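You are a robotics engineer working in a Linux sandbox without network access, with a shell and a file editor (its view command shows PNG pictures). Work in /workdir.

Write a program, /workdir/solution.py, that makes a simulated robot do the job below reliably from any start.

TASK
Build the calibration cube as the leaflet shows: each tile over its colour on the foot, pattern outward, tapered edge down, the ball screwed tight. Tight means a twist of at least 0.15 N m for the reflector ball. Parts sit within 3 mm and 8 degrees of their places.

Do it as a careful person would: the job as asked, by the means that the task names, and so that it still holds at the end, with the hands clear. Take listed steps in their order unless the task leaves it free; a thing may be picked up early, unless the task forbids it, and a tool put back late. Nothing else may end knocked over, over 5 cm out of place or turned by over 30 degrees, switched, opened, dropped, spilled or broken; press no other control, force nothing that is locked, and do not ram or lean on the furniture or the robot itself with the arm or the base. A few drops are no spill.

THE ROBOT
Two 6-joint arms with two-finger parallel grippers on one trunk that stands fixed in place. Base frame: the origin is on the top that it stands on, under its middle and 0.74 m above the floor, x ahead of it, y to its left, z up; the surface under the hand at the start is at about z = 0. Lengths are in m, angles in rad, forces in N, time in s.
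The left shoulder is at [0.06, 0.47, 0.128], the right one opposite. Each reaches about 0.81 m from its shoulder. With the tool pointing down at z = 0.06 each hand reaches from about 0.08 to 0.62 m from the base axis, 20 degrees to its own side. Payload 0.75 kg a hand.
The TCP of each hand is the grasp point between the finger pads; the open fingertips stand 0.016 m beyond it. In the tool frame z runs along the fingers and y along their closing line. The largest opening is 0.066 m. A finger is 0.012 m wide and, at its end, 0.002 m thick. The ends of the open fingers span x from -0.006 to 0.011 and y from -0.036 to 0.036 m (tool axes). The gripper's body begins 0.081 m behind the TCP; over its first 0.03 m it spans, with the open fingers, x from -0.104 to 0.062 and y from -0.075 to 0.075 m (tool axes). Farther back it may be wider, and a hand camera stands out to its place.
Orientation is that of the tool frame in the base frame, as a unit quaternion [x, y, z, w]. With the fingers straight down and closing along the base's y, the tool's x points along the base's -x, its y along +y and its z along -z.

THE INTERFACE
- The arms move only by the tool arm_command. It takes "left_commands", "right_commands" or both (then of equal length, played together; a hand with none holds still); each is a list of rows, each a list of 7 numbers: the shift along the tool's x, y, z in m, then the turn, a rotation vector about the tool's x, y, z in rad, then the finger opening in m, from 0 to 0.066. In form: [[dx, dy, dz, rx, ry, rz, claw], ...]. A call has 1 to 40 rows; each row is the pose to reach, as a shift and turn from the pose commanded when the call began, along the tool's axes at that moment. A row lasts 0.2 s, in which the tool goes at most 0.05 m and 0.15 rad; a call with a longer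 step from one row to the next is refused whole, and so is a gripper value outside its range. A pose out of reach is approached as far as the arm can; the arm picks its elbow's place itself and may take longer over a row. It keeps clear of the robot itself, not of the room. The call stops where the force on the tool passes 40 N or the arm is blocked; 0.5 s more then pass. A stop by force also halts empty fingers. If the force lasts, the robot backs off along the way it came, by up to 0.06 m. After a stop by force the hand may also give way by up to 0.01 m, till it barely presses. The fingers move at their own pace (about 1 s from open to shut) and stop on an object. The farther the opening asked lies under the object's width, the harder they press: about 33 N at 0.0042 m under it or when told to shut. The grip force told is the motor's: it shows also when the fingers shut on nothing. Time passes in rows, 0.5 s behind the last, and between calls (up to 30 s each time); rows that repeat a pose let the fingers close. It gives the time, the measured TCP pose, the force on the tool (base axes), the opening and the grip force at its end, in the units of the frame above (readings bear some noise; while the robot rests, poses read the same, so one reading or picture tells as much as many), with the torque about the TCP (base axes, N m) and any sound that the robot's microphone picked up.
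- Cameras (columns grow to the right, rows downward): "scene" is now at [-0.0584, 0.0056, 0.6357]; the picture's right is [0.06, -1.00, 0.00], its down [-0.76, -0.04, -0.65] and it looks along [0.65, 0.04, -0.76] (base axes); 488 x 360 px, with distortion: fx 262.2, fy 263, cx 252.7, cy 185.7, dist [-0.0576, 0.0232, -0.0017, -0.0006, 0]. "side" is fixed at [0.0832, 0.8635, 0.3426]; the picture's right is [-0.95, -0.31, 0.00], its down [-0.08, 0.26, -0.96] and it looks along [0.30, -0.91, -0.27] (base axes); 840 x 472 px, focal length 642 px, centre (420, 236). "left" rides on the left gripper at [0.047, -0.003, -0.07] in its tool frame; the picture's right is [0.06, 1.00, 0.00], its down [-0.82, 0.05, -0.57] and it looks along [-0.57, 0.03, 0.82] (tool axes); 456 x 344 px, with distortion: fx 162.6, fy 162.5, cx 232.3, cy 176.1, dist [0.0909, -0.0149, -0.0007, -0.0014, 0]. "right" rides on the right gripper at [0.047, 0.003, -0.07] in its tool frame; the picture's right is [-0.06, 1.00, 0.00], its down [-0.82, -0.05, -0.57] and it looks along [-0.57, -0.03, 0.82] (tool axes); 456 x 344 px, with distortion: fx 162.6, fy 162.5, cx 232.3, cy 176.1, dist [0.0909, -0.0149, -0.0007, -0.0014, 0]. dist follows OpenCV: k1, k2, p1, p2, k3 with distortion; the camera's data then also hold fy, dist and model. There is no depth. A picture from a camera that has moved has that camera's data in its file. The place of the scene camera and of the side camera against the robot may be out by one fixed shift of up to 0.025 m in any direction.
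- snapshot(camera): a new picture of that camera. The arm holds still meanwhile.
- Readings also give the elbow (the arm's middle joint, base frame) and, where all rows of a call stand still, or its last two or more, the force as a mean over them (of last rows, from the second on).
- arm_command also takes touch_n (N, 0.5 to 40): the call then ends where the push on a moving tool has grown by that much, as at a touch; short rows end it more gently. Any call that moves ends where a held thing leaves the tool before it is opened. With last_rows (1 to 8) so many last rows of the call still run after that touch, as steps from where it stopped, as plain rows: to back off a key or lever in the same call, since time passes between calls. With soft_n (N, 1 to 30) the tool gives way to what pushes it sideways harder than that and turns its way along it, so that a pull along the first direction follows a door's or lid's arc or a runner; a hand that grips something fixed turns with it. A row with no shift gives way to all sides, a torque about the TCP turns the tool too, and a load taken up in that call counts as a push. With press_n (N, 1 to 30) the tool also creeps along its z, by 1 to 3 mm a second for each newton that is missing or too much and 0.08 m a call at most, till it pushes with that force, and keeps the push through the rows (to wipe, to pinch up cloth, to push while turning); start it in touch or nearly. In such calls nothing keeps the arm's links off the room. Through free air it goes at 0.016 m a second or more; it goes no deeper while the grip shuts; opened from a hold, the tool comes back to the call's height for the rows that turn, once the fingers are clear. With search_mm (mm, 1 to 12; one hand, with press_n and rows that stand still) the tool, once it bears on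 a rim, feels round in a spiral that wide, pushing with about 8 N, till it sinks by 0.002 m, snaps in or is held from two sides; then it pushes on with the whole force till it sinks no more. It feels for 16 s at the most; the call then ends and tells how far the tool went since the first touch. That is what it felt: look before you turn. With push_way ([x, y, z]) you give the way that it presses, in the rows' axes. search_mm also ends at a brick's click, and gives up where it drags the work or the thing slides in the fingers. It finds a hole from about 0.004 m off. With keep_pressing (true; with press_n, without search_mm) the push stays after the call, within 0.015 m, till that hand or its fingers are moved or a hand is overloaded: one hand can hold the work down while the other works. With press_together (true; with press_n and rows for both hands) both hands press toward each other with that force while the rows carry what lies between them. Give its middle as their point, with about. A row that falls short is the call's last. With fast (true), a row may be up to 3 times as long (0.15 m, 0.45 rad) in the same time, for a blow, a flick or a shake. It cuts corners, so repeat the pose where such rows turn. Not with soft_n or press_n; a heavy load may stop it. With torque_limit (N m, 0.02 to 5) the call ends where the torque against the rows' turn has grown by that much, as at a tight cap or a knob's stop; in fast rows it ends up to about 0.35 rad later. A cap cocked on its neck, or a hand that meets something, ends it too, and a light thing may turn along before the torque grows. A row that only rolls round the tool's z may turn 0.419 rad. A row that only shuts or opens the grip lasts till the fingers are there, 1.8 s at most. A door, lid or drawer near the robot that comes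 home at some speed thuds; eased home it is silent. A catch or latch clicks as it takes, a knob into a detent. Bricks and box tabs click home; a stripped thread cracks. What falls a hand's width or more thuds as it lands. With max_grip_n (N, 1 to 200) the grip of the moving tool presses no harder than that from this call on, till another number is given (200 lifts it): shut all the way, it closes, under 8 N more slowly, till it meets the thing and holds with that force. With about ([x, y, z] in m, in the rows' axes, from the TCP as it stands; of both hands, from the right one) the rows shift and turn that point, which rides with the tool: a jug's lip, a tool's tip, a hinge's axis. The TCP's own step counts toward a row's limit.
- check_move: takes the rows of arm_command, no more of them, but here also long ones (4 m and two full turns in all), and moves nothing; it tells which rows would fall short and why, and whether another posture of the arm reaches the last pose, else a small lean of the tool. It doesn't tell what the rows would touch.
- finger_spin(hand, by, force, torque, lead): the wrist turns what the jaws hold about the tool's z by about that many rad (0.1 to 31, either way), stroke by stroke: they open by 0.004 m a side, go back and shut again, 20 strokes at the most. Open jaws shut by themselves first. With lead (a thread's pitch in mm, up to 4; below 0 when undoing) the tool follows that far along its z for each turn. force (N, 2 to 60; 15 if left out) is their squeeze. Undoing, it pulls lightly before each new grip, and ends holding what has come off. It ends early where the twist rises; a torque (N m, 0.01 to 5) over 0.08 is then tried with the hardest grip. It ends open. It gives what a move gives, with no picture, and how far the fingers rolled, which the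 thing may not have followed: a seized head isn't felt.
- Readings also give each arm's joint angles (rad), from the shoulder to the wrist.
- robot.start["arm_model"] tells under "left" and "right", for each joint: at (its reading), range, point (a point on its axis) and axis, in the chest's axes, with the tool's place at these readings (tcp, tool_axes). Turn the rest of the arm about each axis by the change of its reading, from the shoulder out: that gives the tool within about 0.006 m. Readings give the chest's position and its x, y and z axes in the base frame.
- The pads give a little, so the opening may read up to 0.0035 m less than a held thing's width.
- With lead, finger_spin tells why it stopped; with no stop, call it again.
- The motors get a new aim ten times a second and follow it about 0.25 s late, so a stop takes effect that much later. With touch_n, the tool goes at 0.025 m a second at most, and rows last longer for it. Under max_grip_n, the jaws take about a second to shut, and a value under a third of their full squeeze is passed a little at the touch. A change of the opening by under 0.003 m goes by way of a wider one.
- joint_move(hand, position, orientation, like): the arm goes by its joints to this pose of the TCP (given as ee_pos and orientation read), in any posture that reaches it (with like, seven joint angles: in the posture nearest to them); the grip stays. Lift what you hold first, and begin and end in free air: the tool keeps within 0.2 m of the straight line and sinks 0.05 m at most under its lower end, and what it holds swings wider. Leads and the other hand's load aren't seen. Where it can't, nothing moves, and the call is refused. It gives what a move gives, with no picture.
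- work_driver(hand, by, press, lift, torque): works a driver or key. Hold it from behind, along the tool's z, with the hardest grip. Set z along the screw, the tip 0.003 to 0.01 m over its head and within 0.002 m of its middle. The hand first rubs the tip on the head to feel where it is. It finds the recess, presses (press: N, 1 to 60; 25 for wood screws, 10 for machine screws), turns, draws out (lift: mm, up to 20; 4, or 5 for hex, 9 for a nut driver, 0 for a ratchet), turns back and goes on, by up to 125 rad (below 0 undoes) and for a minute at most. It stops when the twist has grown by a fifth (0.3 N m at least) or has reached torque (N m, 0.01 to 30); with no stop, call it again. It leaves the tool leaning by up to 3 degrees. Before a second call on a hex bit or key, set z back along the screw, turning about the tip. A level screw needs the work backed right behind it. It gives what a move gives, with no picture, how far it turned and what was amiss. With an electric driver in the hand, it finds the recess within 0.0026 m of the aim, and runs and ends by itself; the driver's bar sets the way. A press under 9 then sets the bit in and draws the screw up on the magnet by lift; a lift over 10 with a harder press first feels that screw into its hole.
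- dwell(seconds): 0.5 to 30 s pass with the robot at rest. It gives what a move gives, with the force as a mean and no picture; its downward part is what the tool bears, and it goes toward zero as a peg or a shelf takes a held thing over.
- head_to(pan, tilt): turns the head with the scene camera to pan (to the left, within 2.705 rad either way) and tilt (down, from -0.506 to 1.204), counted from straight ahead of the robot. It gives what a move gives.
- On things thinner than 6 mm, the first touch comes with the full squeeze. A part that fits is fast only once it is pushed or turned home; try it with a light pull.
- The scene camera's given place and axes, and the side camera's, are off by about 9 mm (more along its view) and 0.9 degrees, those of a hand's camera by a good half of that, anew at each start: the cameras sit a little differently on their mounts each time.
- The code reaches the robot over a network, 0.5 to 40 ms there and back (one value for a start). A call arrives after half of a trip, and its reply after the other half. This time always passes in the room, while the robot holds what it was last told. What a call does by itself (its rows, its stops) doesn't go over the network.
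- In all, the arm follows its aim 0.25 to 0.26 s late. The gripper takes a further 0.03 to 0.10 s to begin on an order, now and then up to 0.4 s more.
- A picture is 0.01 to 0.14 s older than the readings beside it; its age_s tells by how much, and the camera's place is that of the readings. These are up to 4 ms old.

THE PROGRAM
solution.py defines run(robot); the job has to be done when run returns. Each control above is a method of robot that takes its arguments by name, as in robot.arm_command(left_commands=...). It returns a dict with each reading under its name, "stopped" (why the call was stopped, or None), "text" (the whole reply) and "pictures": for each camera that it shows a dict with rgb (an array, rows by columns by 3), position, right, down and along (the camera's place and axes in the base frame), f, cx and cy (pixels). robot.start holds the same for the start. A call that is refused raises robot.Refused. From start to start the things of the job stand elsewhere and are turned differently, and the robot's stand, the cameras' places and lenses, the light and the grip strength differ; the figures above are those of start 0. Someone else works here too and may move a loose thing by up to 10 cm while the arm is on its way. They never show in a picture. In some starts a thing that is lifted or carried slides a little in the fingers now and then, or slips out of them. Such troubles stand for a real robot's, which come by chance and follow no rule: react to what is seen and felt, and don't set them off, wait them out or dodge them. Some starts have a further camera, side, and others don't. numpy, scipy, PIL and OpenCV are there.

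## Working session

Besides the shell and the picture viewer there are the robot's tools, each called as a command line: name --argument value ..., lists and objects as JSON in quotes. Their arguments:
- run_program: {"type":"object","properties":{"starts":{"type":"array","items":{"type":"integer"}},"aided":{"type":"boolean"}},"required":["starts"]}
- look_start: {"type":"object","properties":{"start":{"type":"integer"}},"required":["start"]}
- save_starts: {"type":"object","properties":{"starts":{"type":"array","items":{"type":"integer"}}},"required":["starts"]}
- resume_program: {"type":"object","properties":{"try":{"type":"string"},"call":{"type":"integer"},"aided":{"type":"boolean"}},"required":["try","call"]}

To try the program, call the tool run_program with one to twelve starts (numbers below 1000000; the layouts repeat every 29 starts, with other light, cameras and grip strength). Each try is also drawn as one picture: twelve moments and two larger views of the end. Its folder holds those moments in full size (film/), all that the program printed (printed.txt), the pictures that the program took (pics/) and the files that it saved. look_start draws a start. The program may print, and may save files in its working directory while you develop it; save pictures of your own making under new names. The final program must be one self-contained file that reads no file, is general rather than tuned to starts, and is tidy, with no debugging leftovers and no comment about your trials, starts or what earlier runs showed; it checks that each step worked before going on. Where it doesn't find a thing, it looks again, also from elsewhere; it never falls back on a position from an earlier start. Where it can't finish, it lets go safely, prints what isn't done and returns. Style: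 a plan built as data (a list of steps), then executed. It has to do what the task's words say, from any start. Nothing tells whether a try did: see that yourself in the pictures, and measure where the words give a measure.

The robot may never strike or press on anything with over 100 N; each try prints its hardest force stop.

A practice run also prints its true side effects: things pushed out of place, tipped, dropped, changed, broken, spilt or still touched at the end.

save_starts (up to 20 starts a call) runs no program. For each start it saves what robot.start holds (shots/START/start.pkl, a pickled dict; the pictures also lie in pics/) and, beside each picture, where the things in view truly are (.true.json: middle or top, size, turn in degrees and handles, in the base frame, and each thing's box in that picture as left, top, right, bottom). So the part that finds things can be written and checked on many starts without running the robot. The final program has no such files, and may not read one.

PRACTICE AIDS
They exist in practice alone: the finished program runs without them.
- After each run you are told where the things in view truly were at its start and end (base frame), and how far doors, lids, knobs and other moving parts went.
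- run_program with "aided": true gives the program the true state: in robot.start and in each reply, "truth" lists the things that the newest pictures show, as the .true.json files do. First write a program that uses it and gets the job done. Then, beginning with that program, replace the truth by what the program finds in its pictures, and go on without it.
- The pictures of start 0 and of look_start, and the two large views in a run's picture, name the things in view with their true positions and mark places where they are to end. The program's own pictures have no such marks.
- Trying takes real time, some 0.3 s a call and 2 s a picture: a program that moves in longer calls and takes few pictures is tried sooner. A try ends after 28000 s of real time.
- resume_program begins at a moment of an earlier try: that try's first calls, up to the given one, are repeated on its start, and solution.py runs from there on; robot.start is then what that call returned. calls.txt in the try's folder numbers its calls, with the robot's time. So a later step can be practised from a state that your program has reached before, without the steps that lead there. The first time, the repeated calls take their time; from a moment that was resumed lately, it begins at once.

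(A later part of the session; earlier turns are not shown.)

```bash
cd /workdir && ls && ls src dev runs && cat src/10_geometry.py src/20_edges.py
```

```text
__pycache__
dev
pics
runs
shots
solution.py
src
start0
view
dev:
base.py
dbg.py
e_survey.py
e_survey2.py
fingers.py
fric.py
fric2.py
kin0.py
layouts.py
mk.sh
plot.py
rect.py
sheet.py
t1.py
vis.py

runs:
002_start1
004_start0
005_start0
005_start4
006_start4
006_start5
006_start7
007_start0
008_start1

src:
10_geometry.py
20_edges.py
30_models.py
40_arm.py
from dataclasses import dataclass, field

import cv2
import numpy as np
from scipy.spatial import ConvexHull
from scipy.spatial.transform import Rotation

MM = 0.001
DEG = np.pi / 180


# ---------------------------------------------------------------- poses (4 x 4 matrices)

def pose(place=(0, 0, 0), axes=np.eye(3)):
    T = np.eye(4)
    T[:3, :3], T[:3, 3] = axes, place
    return T


def step(v):
    """The pose of a shift and a rotation vector."""
    return pose(v[:3], cv2.Rodrigues(np.array(v[3:6], float))[0])


def as_step(T):
    return np.r_[T[:3, 3], Rotation.from_matrix(T[:3, :3]).as_rotvec()]


def shift(x=0.0, y=0.0, z=0.0):
    return pose((x, y, z))


def turn(x=0.0, y=0.0, z=0.0):
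    return step((0, 0, 0, x, y, z))


def inv(T):
    return pose(-T[:3, :3].T @ T[:3, 3], T[:3, :3].T)


def carry(T, points):
    return np.asarray(points) @ T[:3, :3].T + T[:3, 3]


def yaw_of(T):
    return np.arctan2(T[1, 0] - T[0, 1], T[0, 0] + T[1, 1])


def tilt_of(T):
    return np.arccos(np.clip(T[2, 2], -1, 1))


def wrap(angle, period=2 * np.pi):
    return (angle + period / 2) % period - period / 2


def spread(place, angle):
    """Standard deviations of a step, from mm and degrees (one number or three of each)."""
    return np.r_[np.ones(3) * place * MM, np.ones(3) * angle * DEG]


def norm(v):
    return float(np.linalg.norm(v))


# ---------------------------------------------------------------- pictures and model fitting

PAINT = {"wood": (200, 170, 118), "white": (195, 197, 197), "black": (45, 45, 47),
         "red": (185, 55, 52), "green": (45, 140, 72), "blue": (45, 85, 175),
         "yellow": (205, 168, 35), "holder": (170, 125, 85), "ball": (150, 160, 175)}


class Picture:
    """A camera's picture, freed of lens distortion and enlarged twice."""

    def __init__(self, data):
        raw = np.asarray(data["rgb"], np.float32)
        lens = np.array([[data["f"], 0, data["cx"]], [0, data.get("fy", data["f"]), data["cy"]], [0, 0, 1]])
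        self.f, self.centre = 2 * data["f"], np.array([2 * data["cx"] + 0.5, 2 * data["cy"] + 0.5])
        ideal = np.array([[self.f, 0, self.centre[0]], [0, self.f, self.centre[1]], [0, 0, 1]])
        height, width = raw.shape[:2]
        u, v = cv2.initUndistortRectifyMap(lens, np.array(data.get("dist", np.zeros(5)), float), None, ideal,
                                           (2 * width, 2 * height), cv2.CV_32FC1)
        self.rgb = cv2.remap(raw, u, v, cv2.INTER_CUBIC, borderMode=cv2.BORDER_REPLICATE).clip(0, 255)
        self.valid = (u > 1) & (u < width - 2) & (v > 1) & (v < height - 2)
        axes = np.array([data["right"], data["down"], data["along"]], float).T
        self.stated = pose(data["position"], Rotation.from_matrix(axes).as_matrix())

    def project(self, points):
        return self.centre + self.f * points[..., :2] / np.maximum(points[..., 2:], 1e-3)

    def rays(self, pixels):
        flat = (np.asarray(pixels, float) - self.centre) / self.f
        return np.concatenate([flat, np.ones_like(flat[..., :1])], -1)

    def shows(self, pixels):
        u, v = np.round(pixels).astype(int).T
        height, width = self.valid.shape
        return (u >= 0) & (u < width) & (v >= 0) & (v < height) & self.valid[v.clip(0, height - 1), u.clip(0, width - 1)]

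    def sample(self, pixels):
        pixels = np.asarray(pixels, np.float32)
        return cv2.remap(self.rgb, pixels[..., 0], pixels[..., 1], cv2.INTER_LINEAR, borderMode=cv2.BORDER_REPLICATE)


class Solid:
    """A convex piece of a model. Without a paint it only hides what lies behind it."""

    def __init__(self, corners, paint=None, traced=True):
        self.corners, self.paint, self.traced = np.array(corners, float), paint, traced and paint is not None
        planes = ConvexHull(self.corners).equations
        self.planes = planes[np.unique(planes.round(6), axis=0, return_index=True)[1]]
        self.middle = self.corners.mean(0)
        self.radius = np.linalg.norm(self.corners - self.middle, axis=1).max()

    def moved(self, T):
        return Solid(carry(T, self.corners), self.paint, self.traced)


def cast(scene, rays):
    """Depth and colour of the first solid along each ray; a scene lists (model, pose in the camera)."""
    depth = np.full(len(rays), np.inf)
    colour = np.tile(np.array(PAINT["wood"], float), (len(rays), 1))
    length = np.linalg.norm(rays, axis=1)
    for model, T in scene:
        eye, ways = inv(T)[:3, 3], rays @ T[:3, :3]
        for solid in model:
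            to = solid.middle - eye
            near = np.flatnonzero(to @ to - (ways @ to / length) ** 2 < solid.radius ** 2)
            if not len(near):
                continue
            slope = ways[near] @ solid.planes[:, :3].T
            at = -(solid.planes[:, :3] @ eye + solid.planes[:, 3]) / np.where(slope == 0, 1e-12, slope)
            enter, leave = np.where(slope < 0, at, 0).max(1), np.where(slope >= 0, at, np.inf).min(1)
            hit = (enter < leave) & (enter < depth[near])
            depth[near[hit]] = enter[hit]
            colour[near[hit]] = PAINT.get(solid.paint, np.nan)
    return depth, colour


def outline(picture, model, T, spacing):
    """Points along the outlines of a model's solids, with their outward normals in the picture."""
    points, normals, colours = [np.zeros((0, 3))], [np.zeros((0, 2))], [np.zeros((0, 3))]
    for solid in model:
        seen = carry(T, solid.corners)
        if not solid.traced or seen[:, 2].min() < 5 * MM:
            continue
        pixels = picture.project(seen)
        ring = cv2.convexHull(pixels.astype(np.float32), returnPoints=False).ravel()
        for a, b in zip(ring, np.roll(ring, -1)):
            side = pixels[b] - pixels[a]
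            length = np.hypot(*side)
            if length < 1.5:
                continue
            count = min(max(int(length / spacing), 1), 200)
            share = (np.arange(count)[:, None] + 0.5) / count
            share = share * seen[a, 2] / (share * seen[a, 2] + (1 - share) * seen[b, 2])
            points.append(solid.corners[a] + share * (solid.corners[b] - solid.corners[a]))
            normals.append(np.tile([side[1] / length, -side[0] / length], (count, 1)))
            colours.append(np.tile(PAINT[solid.paint], (count, 1)))
    return np.vstack(points), np.vstack(normals), np.vstack(colours)


def trace(picture, scene, index, reach, spacing=4.0):
    """Looks for the visible edges of one model of a scene, up to `reach` pixels from where they should be.

    Gives the model's points, the normals, each edge's place along its normal, and whether it was found.
    """
    model, T = scene[index]
    points, normals, own = outline(picture, model, T, spacing)
    seen = carry(T, points)
    pixels = picture.project(seen)
    keep = picture.shows(pixels - 4 * normals) & picture.shows(pixels + 4 * normals)
    points, normals, own, seen, pixels = (a[keep] for a in (points, normals, own, seen, pixels))
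    if not len(points):
        return points, normals, np.zeros(0), np.zeros(0, bool)
    along = normals[:, ::-1] * [1, -1]
    probes = [pixels + a * normals + b * along for a, b in ((-0.3, 0), (-3, 0), (0.6, 0), (3.5, 0), (2, 2.5), (2, -2.5))]
    depth, colour = cast(scene, picture.rays(np.vstack(probes)))
    depth, colour = depth.reshape(6, -1), colour.reshape(6, -1, 3)
    contrast = colour[2] - own
    keep = ((colour[:2] == own).all((0, 2)) & (colour[3:] == colour[2]).all((0, 2))
            & (depth[2] > seen[:, 2] - 1.5 * MM) & (np.linalg.norm(contrast, axis=1) > 50))
    points, normals, pixels, along, contrast = (a[keep] for a in (points, normals, pixels, along, contrast))
    if not len(points):
        return points, normals, np.zeros(0), np.zeros(0, bool)
    offsets = np.arange(-reach - 3, reach + 4)
    line = pixels[:, None] + offsets[:, None] * normals[:, None]
    profile = sum(picture.sample(line + b * along[:, None]) for b in (-1.5, 0, 1.5)) / 3
    size = np.linalg.norm(contrast, axis=1)
    profile = np.einsum("ijk,ik->ij", profile, contrast / size[:, None])
    rise = profile[:, 4:] + profile[:, 3:-1] - profile[:, 1:-3] - profile[:, :-4]
    offsets, rows = offsets[2:-2], np.arange(len(points))
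    peaks = (rise[:, 1:-1] >= rise[:, :-2]) & (rise[:, 1:-1] > rise[:, 2:])
    merit = peaks * np.minimum(rise[:, 1:-1], size[:, None]) / (1 + (offsets[1:-1] / reach) ** 2)
    best = merit.argmax(1) + 1
    before, top, after = rise[rows, best - 1], rise[rows, best], rise[rows, best + 1]
    found = peaks[rows, best - 1] & (top > 0.16 * size)
    fine = offsets[best] + 0.5 * (after - before) / np.maximum(2 * top - before - after, 1e-6)
    return points, normals, np.einsum("ij,ij->i", pixels, normals) + np.where(found, fine, 0), found


@dataclass
class Fit:
    """The parameters that fit best, and for each fitted model how many of its edge points agree."""
    x: np.ndarray
    error: np.ndarray
    agreeing: list = field(default_factory=list)
    expected: list = field(default_factory=list)
    rms: float = 0.0

    def share(self, k=0):
        return self.agreeing[k] / max(self.expected[k], 1)

    def good(self, k=0, share=0.7, points=25):
        return self.share(k) >= share and self.agreeing[k] >= points


def fit(views, prior, reaches=(14, 7, 3), start=None):
    """Fits parameters x, of standard deviations `prior` about zero, so that models lie on their edges.

    views(x) lists (picture, scene, number of leading models of that scene that are fitted).
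    """
    x = np.zeros(len(prior)) if start is None else np.array(start, float)
    prior = np.r_[prior, 0.3]
    x = np.r_[x, 0.0]                   # the last parameter is the blur's spread of bright over dark, in pixels
    for reach in reaches:
        edges = [(v, k, *trace(picture, scene, k, reach, 4.0 if reach < 10 else 6.0))
                 for v, (picture, scene, count) in enumerate(views(x[:-1])) for k in range(count)]
        found = np.concatenate([edge[5] for edge in edges])

        def misses(x):
            shown = views(x[:-1])
            return np.concatenate([np.einsum("ij,ij->i", shown[v][0].project(carry(shown[v][1][k][1], points)), normals) - at
                                   for v, k, points, normals, at, _ in edges]) + x[-1]

        slopes = np.array([misses(x + d) - misses(x) for d in np.diag(prior * 1e-3)]).T * 1e3
        for scale in np.geomspace(max(reach * 0.7, 1.2), max(reach * 0.2, 0.7), 6):
            miss = misses(x)
            weight = found / (1 + (miss / scale) ** 2) ** 2 / scale ** 2
            certainty = slopes.T @ (slopes * weight[:, None]) + np.eye(len(x))
            x = x - prior * np.linalg.solve(certainty, slopes.T @ (weight * miss) + x / prior)
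    miss = misses(x)
    agree = found & (np.abs(miss) < 1.3)
    parts = np.split(agree, np.cumsum([len(edge[5]) for edge in edges])[:-1])
    return Fit(x[:-1], (prior * np.sqrt(np.diag(np.linalg.inv(certainty))))[:-1], [int(p.sum()) for p in parts],
               [len(p) for p in parts], float(np.sqrt(np.mean(miss[agree] ** 2))) if agree.any() else 0.0)
```

```bash
cd /workdir && cat src/30_models.py src/40_arm.py dev/dbg.py dev/mk.sh dev/vis.py dev/e_survey2.py
```

```text
# ---------------------------------------------------------------- the parts (sizes in mm)

def box(x, y, z, paint=None, traced=True):
    return Solid(np.array([(a, b, c) for a in x for b in y for c in z]) * MM, paint, traced)


def cylinder(radius, z, paint=None, sides=24, traced=True):
    around = np.arange(sides) * 2 * np.pi / sides
    return Solid(np.array([(radius * np.cos(a), radius * np.sin(a), c) for a in around for c in z]) * MM, paint, traced)


def four_times(solids):
    return [solid.moved(turn(z=k * np.pi / 2)) for k in range(4) for solid in solids]


COLOURS = ("blue", "yellow", "red", "green")        # anticlockwise round the foot, from its x axis
PLATE_TOP = 12.0


def foot_model():
    print_z = (PLATE_TOP, PLATE_TOP + 0.02)
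    model = [box((-65, 65), (-65, 65), (PLATE_TOP - 0.02, PLATE_TOP), "white", traced=False),
             box((-64.9, 64.9), (-64.9, 64.9), (0, PLATE_TOP - 0.1)),
             cylinder(20, (PLATE_TOP, 17)), cylinder(14, (17, 62)), cylinder(3.5, (62, 139), sides=8)]
    for k, colour in enumerate(COLOURS):
        model.append(box((39, 59.8), (-26, 26), print_z, colour).moved(turn(z=k * np.pi / 2)))
    for x in (-46.8, 46.8):
        for y in (-46.8, 46.8):
            model += [box((x, x + side), (y, y + side), print_z, "black") for side in (-13, 13)]
    return model


FOOT = foot_model()


def frame_model():
    half, inner, top = 29.3, 21.8, 56.0
    post = [box((inner, half), (inner, half), (6, top), "black"),
            box((half - 1.5, half), (inner - 3, inner), (6, top), "black"),
            box((inner - 3, inner), (half - 1.5, half), (6, top), "black"),
            box((inner - 0.5, inner + 1), (inner - 3, inner + 1), (6, top), "black"),
            box((inner - 3, inner + 1), (inner - 0.5, inner + 1), (6, top), "black"),
            box((7.3, half), (-half, half), (0, 6), "black")]
    return four_times(post)


def lid_model():
    return [box((-29.3, 29.3), (-29.3, 29.3), (5, 9), "black"), box((-20, 20), (-20, 20), (0, 5), "black"),
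            cylinder(10, (9, 19), "black")]


def ball_model():
    k = np.arange(200) + 0.5
    up, around = 1 - k / 100, k * np.pi * (3 - np.sqrt(5))
    globe = np.c_[np.sqrt(1 - up ** 2) * np.cos(around), np.sqrt(1 - up ** 2) * np.sin(around), up]
    return [Solid((globe * 12.6 + [0, 0, 25.5]) * MM, "ball"), cylinder(10.5, (0, 14), "black")]


def tile_model(colour):
    """A tile standing on its tapered edge, with its pattern toward +x."""
    return [box((-2, 2), (-21.5, 21.5), (0, 50), colour)]


def finger_model(opening):
    """The ends of the two fingers in the tool frame, with the rest of them as mere cover."""
    ends = np.array([(7.42, -0.1, 16), (-2.39, -0.1, 16), (7.42, 1.68, 16), (-2.39, 1.68, 16)])
    roots = np.array([(13.49, 2.9, -14), (-13.29, 2.9, -14), (13.49, 14.45, -14), (-13.29, 14.45, -14)])
    far = ends + 2.2 * (roots - ends)
    model = []
    for side in (-1, 1):
        def placed(points):
            return (np.array(points) * MM + [0, opening / 2, 0]) * [1, side, 1]
        model += [Solid(placed([*ends, *roots]), "black"), Solid(placed([*roots + [0, 0, 0.1], *far])),
                  Solid(placed([(x, y, z) for x, z in ((15, -30), (32, -45), (0, -45), (25, -58)) for y in (6, 30)]))]
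    return model


FRAME, LID, BALL = frame_model(), lid_model(), ball_model()
TILES = {colour: tile_model(colour) for colour in COLOURS}


# ---------------------------------------------------------------- the arms

DOWN = turn(y=np.pi)                    # fingers straight down, camera on the robot's side
WIDE = 0.066
MOUNT = {"left": step(np.r_[np.array([47, -2.7, -70]) * MM, np.array([-28.08, -26.46, 83.6]) * DEG]),
         "right": step(np.r_[np.array([47, 2.7, -70]) * MM, np.array([-26.88, -28.55, 90.18]) * DEG])}
DEAD_BAND = np.array([3.5, 14, -8, 3, 3, 3]) * 1e-3       # of each joint, from its friction (rad)
SHAKE = (1.3, 1.3, -1.15, -1.15, 1, 1, -0.9, -0.9, 0.8, 0.8, -0.65, -0.65, 0)
JOINTS = [0, 1, 3, 4, 5, 6]


class Trouble(Exception):
    """A step did not work."""


class Arm:
    """One arm with its gripper and camera. Poses are those that its motors read."""

    def __init__(self, robot, side):
        self.robot, self.side = robot, side
        model = robot.start["arm_model"][side]
        chest = pose(robot.start["chest position"], np.array(robot.start["chest axes"]).T)
        self.zero, self.limits = np.array(model["at"])[JOINTS], np.array(model["range"])[JOINTS]
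        self.points = carry(chest, model["point"])[JOINTS]
        self.axes = np.array(model["axis"])[JOINTS] @ chest[:3, :3].T
        self.axes /= np.linalg.norm(self.axes, axis=1)[:, None]
        self.home = chest @ pose(model["tcp"], Rotation.from_matrix(np.array(model["tool_axes"]).T).as_matrix())
        self.shoulder = self.points[1]
        self.mount = MOUNT[side]
        self.opening = WIDE
        self.note(robot.start)
        self.aim, self.trust = self.joints, 0

    def forward(self, joints):
        """The tool's pose and its Jacobian."""
        T, points, axes = np.eye(4), [], []
        for point, axis, angle in zip(self.points, self.axes, joints - self.zero):
            points.append(carry(T, point))
            axes.append(T[:3, :3] @ axis)
            spin = turn(*axis * angle)
            T = T @ pose(point - spin[:3, :3] @ point, spin[:3, :3])
        T = T @ self.home
        return T, np.vstack([np.cross(axes, T[:3, 3] - points).T, np.transpose(axes)])

    def solve(self, target, joints):
        """Joint angles near the given ones that reach the target, or None."""
        for _ in range(40):
            T, jacobian = self.forward(joints)
            miss = np.r_[target[:3, 3] - T[:3, 3], as_step(target @ inv(T))[3:]]
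            if norm(miss) < 1e-6:
                return joints
            change = np.linalg.solve(jacobian.T @ jacobian + 1e-6 * np.eye(6), jacobian.T @ miss)
            joints = joints + change / max(1, 2 * np.abs(change).max())
        return None

    def posture(self, target):
        """The elbow-up joint angles for a target, or None."""
        wrist = carry(target, (0, 0, -0.2)) - self.shoulder
        if not 0.17 < norm(wrist) < 0.603:
            return None
        was = carry(self.home, (0, 0, -0.2)) - self.shoulder
        swing = wrap(np.arctan2(wrist[1], wrist[0]) - np.arctan2(was[1], was[0])) * np.sign(self.axes[0, 2])
        seed = np.array([self.zero[0] + swing, 0.2, 1.4, 0, 1.5, 0])
        seed[5] = as_step(inv(self.forward(seed)[0]) @ target)[3:] @ self.home[:3, :3].T @ self.axes[5]
        joints = self.solve(target, seed)
        if joints is None:
            return None
        joints[5] = wrap(joints[5])
        inside = (joints > self.limits[:, 0] + 0.05) & (joints < self.limits[:, 1] - 0.05)
        return joints if inside.all() and abs(joints[3]) < 1.9 and joints[4] > 0.2 else None

    def note(self, reply):
        side = self.side
        self.tool = pose(reply[side + "_ee_pos"], Rotation.from_quat(reply[side + "_orientation"]).as_matrix())
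        self.width, self.force = reply[side + "_width"], np.array(reply[side + "_wrist_force"])
        read = np.array(reply[side + "_joint angles"])[JOINTS]
        solved = self.solve(self.tool, read)
        self.joints = read if solved is None else solved
        self.reply = reply

    def send(self, poses, **options):
        """Runs the tool's aim through these poses; tells why it stopped, if it did."""
        for first in range(0, len(poses), 40):
            part, origin = poses[first:first + 40], inv(self.forward(self.aim)[0])
            rows = [[*map(float, as_step(origin @ T)), float(self.opening)] for T in part]
            self.note(self.robot.arm_command(**{self.side + "_commands": rows}, **options))
            if self.reply["stopped"]:
                self.aim, self.trust = self.joints, 0
                return self.reply["stopped"]
            solved = self.solve(part[-1], self.joints)
            self.aim = self.joints if solved is None else solved
        return None

    def line(self, start, end, pace):
        """Poses along a straight line between two postures; the tool turns the way that its joints allow."""
        a, b = self.forward(start)[0], self.forward(end)[0]
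        count = int(max(norm(b[:3, 3] - a[:3, 3]) / pace, np.abs(end - start).max() / 0.1,
                        norm(as_step(inv(a) @ b)[3:]) / 0.1)) + 1
        while True:
            poses = [pose(a[:3, 3] + s * (b[:3, 3] - a[:3, 3]), self.forward(start + s * (end - start))[0][:3, :3])
                     for s in np.arange(1, count + 1) / count]
            if max(norm(as_step(inv(p) @ q)[3:]) for p, q in zip([a] + poses, poses)) < 0.14:
                return poses
            count += 2

    def go(self, *targets, pace=0.03, settle=False, **options):
        """Moves through the targets. To settle, a dying shake of the aim works the joints' friction off."""
        poses, joints = [], self.aim
        for target in targets:
            near = norm(as_step(inv(self.forward(joints)[0]) @ target)) < 0.3
            goal = self.solve(target, joints) if near else self.posture(target)
            if goal is None:
                raise Trouble(f"the {self.side} arm cannot reach {target[:3, 3].round(3)}")
            poses += self.line(joints, goal, pace)
            joints = goal
        if norm(poses[-1][:3, 3] - self.tool[:3, 3]) > 0.08:
            self.trust = min(self.trust, 1)
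        if settle:
            poses += [self.forward(joints + size * DEAD_BAND)[0] for size in SHAKE]
        stopped = self.send(poses, **options)
        if settle and not stopped:
            self.trust = min(self.trust + 1, 3)
            self.aim = self.aim + (self.joints - self.aim) / self.trust
        return stopped

    def grip(self, opening, **options):
        self.opening = float(np.clip(opening, 0, WIDE))
        self.send([self.forward(self.aim)[0]], **options)

    def look(self):
        return Picture(self.robot.snapshot(camera=self.side)["pictures"][self.side])

    def fingers(self):
        return finger_model(self.width), inv(self.mount)

    def camera(self):
        return self.tool @ self.mount

import pickle as _pk, time as _time
np.set_printoptions(precision=2, suppress=True, linewidth=190)
_N=[0]
def mmdeg(v): return np.r_[v[:3]*1000,np.degrees(v[3:6])]
def pp(T): return mmdeg(as_step(T))
def keep(robot,cam,name,**extra):
    r=robot.snapshot(camera=cam); p=r['pictures'][cam]
    n=f"s{_N[0]:03d}_{name}_{cam}"; _N[0]+=1
    cv2.imwrite(n+'.png',np.asarray(p['rgb'])[...,::-1]); _pk.dump(dict(pic=dict(p),truth=r.get('truth'),**extra),open(n+'.pkl','wb'))
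    return Picture(p),{t['name']:t for t in r.get('truth') or []}
def klook(arm,name):
    return keep(arm.robot,arm.side,name,tool=arm.tool,width=arm.width,mount=arm.mount)
def calib(arm):
    pic,_=klook(arm,'calib'); m=finger_model(arm.width)
    r=fit(lambda x:[(pic,[(m,inv(MOUNT[arm.side]@step(x)))],1)],spread((4,4,6),0.5),(40,25,14,7,3))
    arm.mount=MOUNT[arm.side]@step(r.x); print('mount',arm.side,mmdeg(r.x),r.agreeing,r.expected)
def locate(arm,model,T,name,prior=spread(10,2),reaches=(40,25,14,7,3),others=()):
    pic,_=klook(arm,name); C=inv(arm.camera())
    r=fit(lambda x:[(pic,[(model,C@T@step(x)),arm.fingers(),*[(m,C@P) for m,P in others]],1)],prior,reaches)
    print('locate',name,mmdeg(r.x),r.agreeing,r.expected,round(r.rms,2),'err',mmdeg(r.error)); return T@step(r.x)
def true_pose(t): return shift(*t['centre'][:2],t['foot_top_z'][0])@turn(z=t['yaw']*DEG)
#!/bin/bash
# build solution.py from src + debug helpers + an experiment
cd /workdir; cat src/[1-9]*.py dev/dbg.py "$@" > solution.py; python3 -m py_compile solution.py
import glob,pickle,os,sys,time,json
_src=''.join(open(f).read() for f in sorted(glob.glob('/workdir/src/[1-9]*.py')))
exec(compile(_src,'/workdir/view/_all.py','exec'),globals()); open('/workdir/view/_all.py','w').write(_src)
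sys.path.insert(0,'/workdir/dev')
from sheet import sheet
np.set_printoptions(precision=3,suppress=True,linewidth=190)
def loadp(f):
    d=pickle.load(open(f,'rb')); return Picture(d['pic']),d
def ee(r,h): return pose(r[h+'_ee_pos'],Rotation.from_quat(r[h+'_orientation']).as_matrix())
def mmdeg(v): return np.r_[v[:3]*1000,np.degrees(v[3:6])]
def draw(pic,scene,count=1,zoom=1,gamma=0.7,crop=None,reach=3):
    im=(255*(pic.rgb[...,::-1]/255)**gamma).astype(np.uint8)
    im=cv2.resize(im,None,fx=zoom,fy=zoom,interpolation=cv2.INTER_CUBIC); allp=[]
    for k in range(count):
        P,n,at,ok=trace(pic,scene,k,reach)
        uv=pic.project(carry(scene[k][1],P)); m=np.abs((uv*n).sum(1)-at); allp.append(uv)
        for p,o,e in zip(uv,ok,m):
            cv2.circle(im,tuple(int(round(((c+.5)*zoom-.5)*16)) for c in p),int(16*max(1,zoom*.5)),(0,255,0) if o and e<1.3 else (0,0,255) if not o else (255,0,255),-1,cv2.LINE_AA,4)
    if crop is True:
        a=np.vstack(allp); crop=(*(a.min(0)-25).clip(0),*(a.max(0)+25)) if len(a) else None
    if crop is not None: im=im[int(crop[1]*zoom):int(crop[3]*zoom),int(crop[0]*zoom):int(crop[2]*zoom)]
    return im

def show(arm,name,off,views):
    r=arm.robot; p=r.start['pictures']['side']; cam=np.array(p['position']); c=cam+0.14*np.array(p['along'])
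    base=shift(c[0],c[1],c[2]+off)
    a0=np.arctan2(cam[1]-c[1],cam[0]-c[0])
    via=[shift(0.3,-0.45,0.25)@DOWN,shift(0.25,-0.62,0.3)@turn(z=-1.0)@DOWN]
    arm.go(*via)
    for k,(yaw,lean) in enumerate(views):
        T=base@turn(z=a0)@turn(y=lean*DEG)@turn(z=-a0)@turn(z=a0-np.pi+yaw*DEG)@DOWN
        if arm.posture(T) is None: print('skip',yaw,lean); continue
        arm.go(T); keep(r,'side',f'{name}_{yaw}_{lean}',tool=arm.tool,width=arm.width)
    klook(arm,name+'_held')
    arm.go(*via[::-1])
def run(robot):
    L,R=Arm(robot,'left'),Arm(robot,'right'); TR={t['name']:t for t in robot.start['truth']}
    L.go(shift(0.2,0.35,0.25)@DOWN); R.go(shift(0.2,-0.3,0.25)@DOWN);  calib(R)
    F=true_pose(TR['target foot'])@turn(z=np.pi/2)
    R.go(F@shift(z=0.22)@DOWN); klook(R,'foot')
    for lean,z in ((0,0.16),(0,0.10),(20,0.10),(40,0.09),(40,0.065),(40,0.13)):
        R.go(F@turn(z=np.pi/2)@shift(x=0.0 if lean else -0.015,z=z)@turn(y=-lean*DEG)@DOWN); klook(R,'key')
    R.go(F@shift(z=0.22)@turn(z=np.pi/2)@DOWN)
    for colour,gyaw,w in (('green',180,0.056),('red',90,0.02)):
        T=true_pose(TR[colour+' marker tile'])@turn(z=-np.pi/2); model=TILES[colour]
        V=turn(z=np.pi)@shift(x=-0.02)@DOWN
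        R.go(T@shift(z=0.22)@V,T@shift(z=0.11)@V,settle=True); T=locate(R,model,T,colour,spread(10,1.5))
        R.go(T@shift(z=0.085)@V,settle=True); T=locate(R,model,T,colour,spread(3,1),(14,7,3))
        G=shift(z=0.058)@turn(z=gyaw*DEG)@DOWN@shift(x=-0.0025); R.grip(w)
        R.go(T@shift(z=0.02)@G,settle=True); T=locate(R,model,T,colour,spread(2,1),(14,7,3))
        R.go(T@G,settle=True); print('at',pp(inv(T@G)@R.tool)); klook(R,'pre')
        R.grip(0); print('width',R.width,R.reply['right_gripper_force']); klook(R,'shut')
        R.go(T@shift(z=0.03)@G,pace=0.005); R.go(T@shift(z=0.15)@G); print('width',R.width)
        show(R,colour,0.035,((0,-10),(45,-10),(90,-10),(-90,-10),(180,-10),(45,-50)))
        R.go(shift(z=0.15)@T@G,T@shift(z=0.025)@G,settle=True); klook(R,'back'); R.go(T@G,pace=0.003); R.go(T@G,settle=True); print('at',pp(inv(T@G)@R.tool)); R.grip(w); R.go(shift(z=0.18)@T@G); R.grip(WIDE)
```

```bash
cd /workdir && ls runs/008_start1 runs/008_start1/film && cat runs/008_start1/printed.txt && cat runs/008_start1/calls.txt | cut -c1-200 | head -120; cat dev/sheet.py dev/rect.py
```

```text
runs/008_start1:
calls.txt
film
film.png
pics
printed.txt
s000_calib_right.pkl
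s000_calib_right.png
s001_foot_right.pkl
s001_foot_right.png
s002_key_right.pkl
s002_key_right.png
s003_key_right.pkl
s003_key_right.png
s004_key_right.pkl
s004_key_right.png
s005_key_right.pkl
s005_key_right.png
s006_key_right.pkl
s006_key_right.png
s007_key_right.pkl
s007_key_right.png
s008_green_right.pkl
s008_green_right.png
s009_green_right.pkl
s009_green_right.png
s010_green_right.pkl
s010_green_right.png
s011_pre_right.pkl
s011_pre_right.png
s012_shut_right.pkl
s012_shut_right.png
s013_green_0_-10_side.pkl
s013_green_0_-10_side.png
s014_green_45_-10_side.pkl
s014_green_45_-10_side.png
s015_green_90_-10_side.pkl
s015_green_90_-10_side.png
s016_green_-90_-10_side.pkl
s016_green_-90_-10_side.png
s017_green_180_-10_side.pkl
s017_green_180_-10_side.png
s018_green_45_-50_side.pkl
s018_green_45_-50_side.png
s019_green_held_right.pkl
s019_green_held_right.png
s020_back_right.pkl
s020_back_right.png
s021_red_right.pkl
s021_red_right.png
s022_red_right.pkl
s022_red_right.png
s023_red_right.pkl
s023_red_right.png
s024_pre_right.pkl
s024_pre_right.png
s025_shut_right.pkl
s025_shut_right.png
s026_red_0_-10_side.pkl
s026_red_0_-10_side.png
s027_red_45_-10_side.pkl
s027_red_45_-10_side.png
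s028_red_90_-10_side.pkl
s028_red_90_-10_side.png
s029_red_-90_-10_side.pkl
s029_red_-90_-10_side.png
s030_red_180_-10_side.pkl
s030_red_180_-10_side.png
s031_red_45_-50_side.pkl
s031_red_45_-50_side.png
s032_red_held_right.pkl
s032_red_held_right.png
s033_back_right.pkl
s033_back_right.png
solution.py

runs/008_start1/film:
00_0s.png
01_12s.png
02_28s.png
03_43s.png
04_62s.png
05_85s.png
06_108s.png
07_127s.png
08_148s.png
09_169s.png
10_195s.png
11_206s.png
mount right [ 1.4   0.62  5.84 -0.17  0.15 -0.21] [131] [133]
locate green [-9.78  6.67  0.35  1.27  4.22  1.71] [53] [66] 0.43 err [0.61 0.37 1.1  0.53 0.29 0.38]
locate green [-1.76 -2.08  0.33 -0.42  1.82  0.21] [64] [81] 0.43 err [0.43 0.37 0.7  0.51 0.25 0.36]
locate green [ 1.76 -0.37 -0.04 -0.14 -1.56 -0.06] [70] [90] 0.32 err [0.25 0.28 0.53 0.39 0.19 0.23]
at [ 0.32  1.14 -0.9   0.02 -0.18  0.08]
width 0.0422 32.8
width 0.0422
at [-0.46 -0.14 -1.02 -0.01 -0.07 -0.14]
locate red [-3.43  8.81 -0.31  1.98  3.25  1.9 ] [48] [65] 0.36 err [0.57 0.45 1.06 0.61 0.33 0.4 ]
locate red [-1.69 -2.05 -0.08 -0.27  1.19  0.07] [52] [81] 0.36 err [0.56 0.29 0.71 0.42 0.52 0.35]
locate red [ 2.43 -0.73  0.31  0.19  0.2   0.41] [34] [83] 0.43 err [0.23 0.94 1.89 0.88 0.36 0.2 ]
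at [ 0.8   0.89 -1.06 -0.15  0.21 -0.34]
width 0.0027 33.3
width 0.0027
at [ 0.49  1.89 -0.36 -0.35 -0.08 -0.03]
1 4.0 s arm_command
2 5.7 s arm_command
3 5.7 s snapshot
4 7.9 s arm_command
5 7.9 s snapshot
6 11.7 s arm_command
7 11.8 s snapshot
8 12.7 s arm_command
9 12.8 s snapshot
10 14.1 s arm_command
11 14.1 s snapshot
12 16.1 s arm_command
13 16.1 s snapshot
14 17.1 s arm_command
15 17.1 s snapshot
16 18.5 s arm_command
17 18.5 s snapshot
18 21.3 s arm_command
19 28.0 s arm_command
20 28.0 s snapshot
21 31.8 s arm_command
22 31.8 s snapshot
23 32.9 s arm_command
24 36.2 s arm_command
25 36.2 s snapshot
26 39.7 s arm_command
27 39.7 s snapshot
28 41.2 s arm_command
29 41.2 s snapshot
30 43.0 s arm_command
31 44.5 s arm_command
32 49.0 s arm_command
33 53.7 s arm_command
34 53.7 s snapshot
35 62.4 s arm_command
36 63.9 s arm_command
37 63.9 s snapshot
38 66.2 s arm_command
39 66.2 s snapshot
40 73.3 s arm_command
41 73.3 s snapshot
42 77.1 s arm_command
43 77.1 s snapshot
44 84.8 s arm_command
45 84.8 s snapshot
46 85.0 s snapshot
47 93.5 s arm_command
48 94.9 s arm_command
49 101.0 s arm_command
50 101.0 s snapshot
51 103.0 s arm_command
52 106.3 s arm_command
53 107.8 s arm_command
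54 109.8 s arm_command
55 110.7 s arm_command
56 115.6 s arm_command
57 115.6 s snapshot
58 119.3 s arm_command
59 119.4 s snapshot
60 120.8 s arm_command
61 127.1 s arm_command
62 127.1 s snapshot
63 130.7 s arm_command
64 130.7 s snapshot
65 131.7 s arm_command
66 131.7 s snapshot
67 133.4 s arm_command
68 135.0 s arm_command
69 141.1 s arm_command
70 147.7 s arm_command
71 147.7 s snapshot
72 156.3 s arm_command
73 159.8 s arm_command
74 159.9 s snapshot
75 162.1 s arm_command
76 162.1 s snapshot
77 169.2 s arm_command
78 169.2 s snapshot
79 173.0 s arm_command
80 173.1 s snapshot
81 180.8 s arm_command
82 180.8 s snapshot
83 180.9 s snapshot
84 186.0 s arm_command
85 194.5 s arm_command
86 196.3 s arm_command
87 196.3 s snapshot
88 198.4 s arm_command
89 201.8 s arm_command
90 202.9 s arm_command
91 204.8 s arm_command
92 206.1 s arm_command
import sys,cv2,numpy as np
def sheet(files,out,cols=3,scale=1.0,labels=None):
    ims=[cv2.imread(f) if isinstance(f,str) else f for f in files]
    ims=[cv2.resize(i,None,fx=scale,fy=scale,interpolation=cv2.INTER_CUBIC if scale>1 else cv2.INTER_AREA) for i in ims]
    h=max(i.shape[0] for i in ims); w=max(i.shape[1] for i in ims)
    rows=(len(ims)+cols-1)//cols
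    S=np.zeros((rows*h,cols*w,3),np.uint8)
    for k,i in enumerate(ims):
        r,c=divmod(k,cols); S[r*h:r*h+i.shape[0],c*w:c*w+i.shape[1]]=i
        lab=labels[k] if labels else (files[k][-24:] if isinstance(files[k],str) else str(k))
        cv2.putText(S,lab,(c*w+3,r*h+12),cv2.FONT_HERSHEY_SIMPLEX,0.4,(0,255,255),1)
    cv2.imwrite(out,S)
if __name__=='__main__':
    sheet(sys.argv[4:],sys.argv[1],int(sys.argv[2]),float(sys.argv[3]))
import cv2,numpy as np,pickle,sys
def load(f):
    d=pickle.load(open(f,'rb')); p=d['pic']
    K=np.array([[p['f'],0,p['cx']],[0,p.get('fy',p['f']),p['cy']],[0,0,1]]); D=np.array(p.get('dist',[0,0,0,0,0]),float)
    T=np.eye(4); T[:3,:3]=np.array([p['right'],p['down'],p['along']]).T; T[:3,3]=p['position']
    return d,np.asarray(p['rgb']),K,D,T
def zoom(img,box,s,grid=10,gamma=1):
    x0,y0,x1,y1=box
    c=img[y0:y1,x0:x1]
    if gamma!=1: c=(255*(c/255.)**gamma).astype(np.uint8)
    z=cv2.resize(c,None,fx=s,fy=s,interpolation=cv2.INTER_CUBIC)
    if grid:
        for x in range((x0+grid-1)//grid*grid,x1,grid):
            u=int((x-x0+.5)*s); cv2.line(z,(u,0),(u,6),(0,255,255)); cv2.putText(z,str(x),(u-10,16),0,0.33,(0,255,255))
        for y in range((y0+grid-1)//grid*grid,y1,grid):
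            u=int((y-y0+.5)*s); cv2.line(z,(0,u),(6,u),(0,255,255)); cv2.putText(z,str(y),(8,u+3),0,0.33,(0,255,255))
    return z
```

View /workdir/start0/pics/000_scene.png

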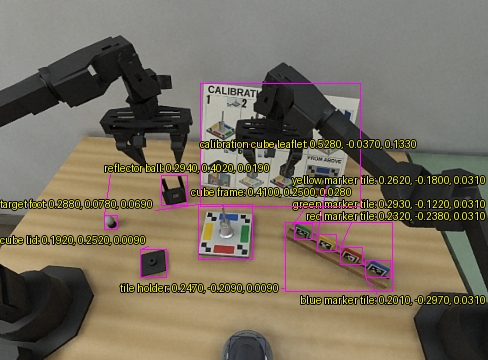

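View /workdir/runs/008_start1/film.png

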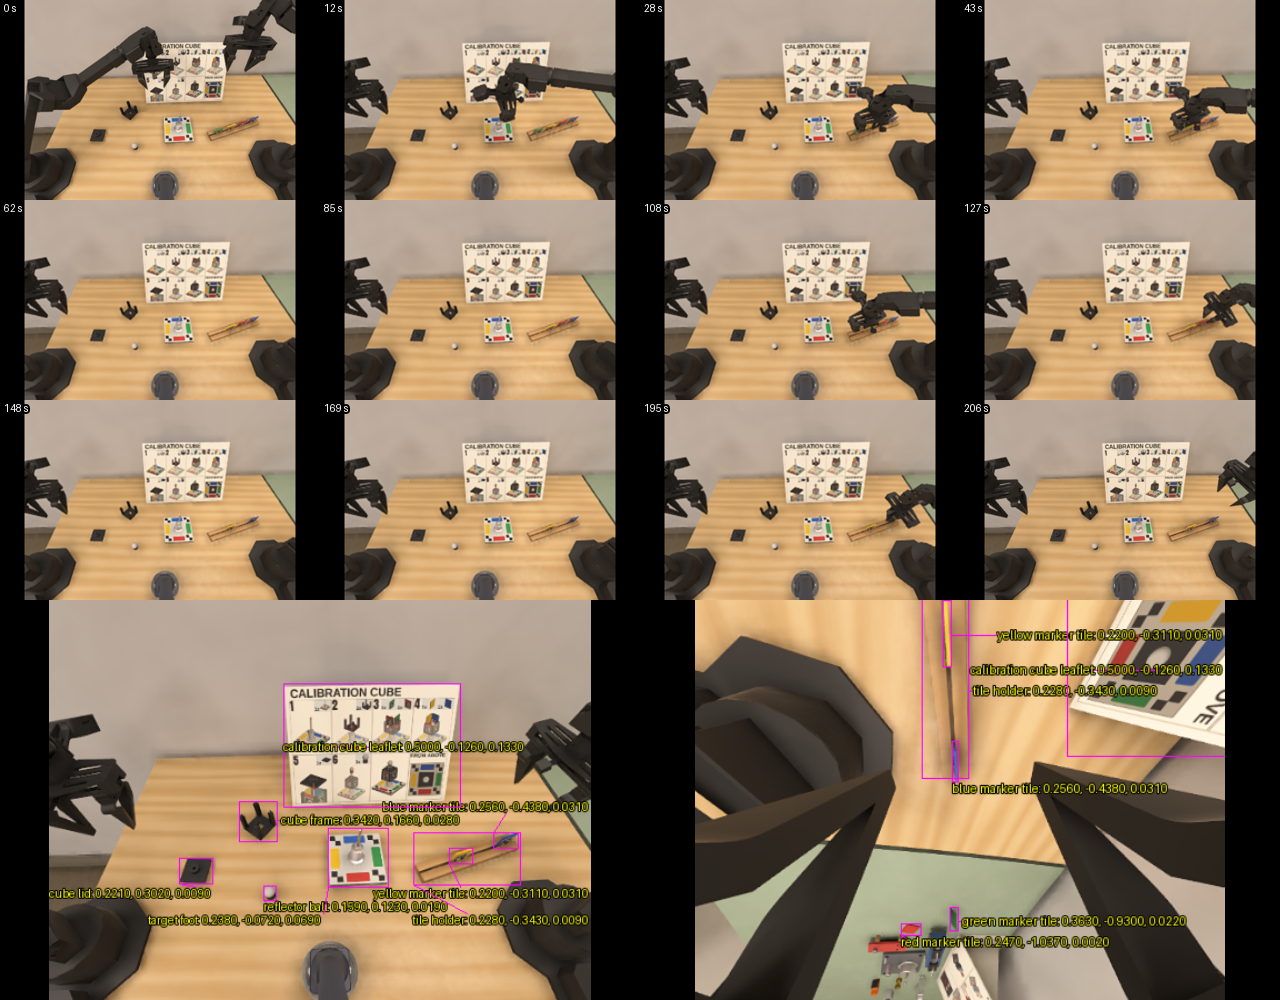

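```bash
cd /workdir/runs/008_start1 && python3 ../../dev/sheet.py ../../view/a.png 3 0.65 s01[3-8]*side.png s02[6-9]*side.png s03[01]*side.png
```

```text
(no output)
```

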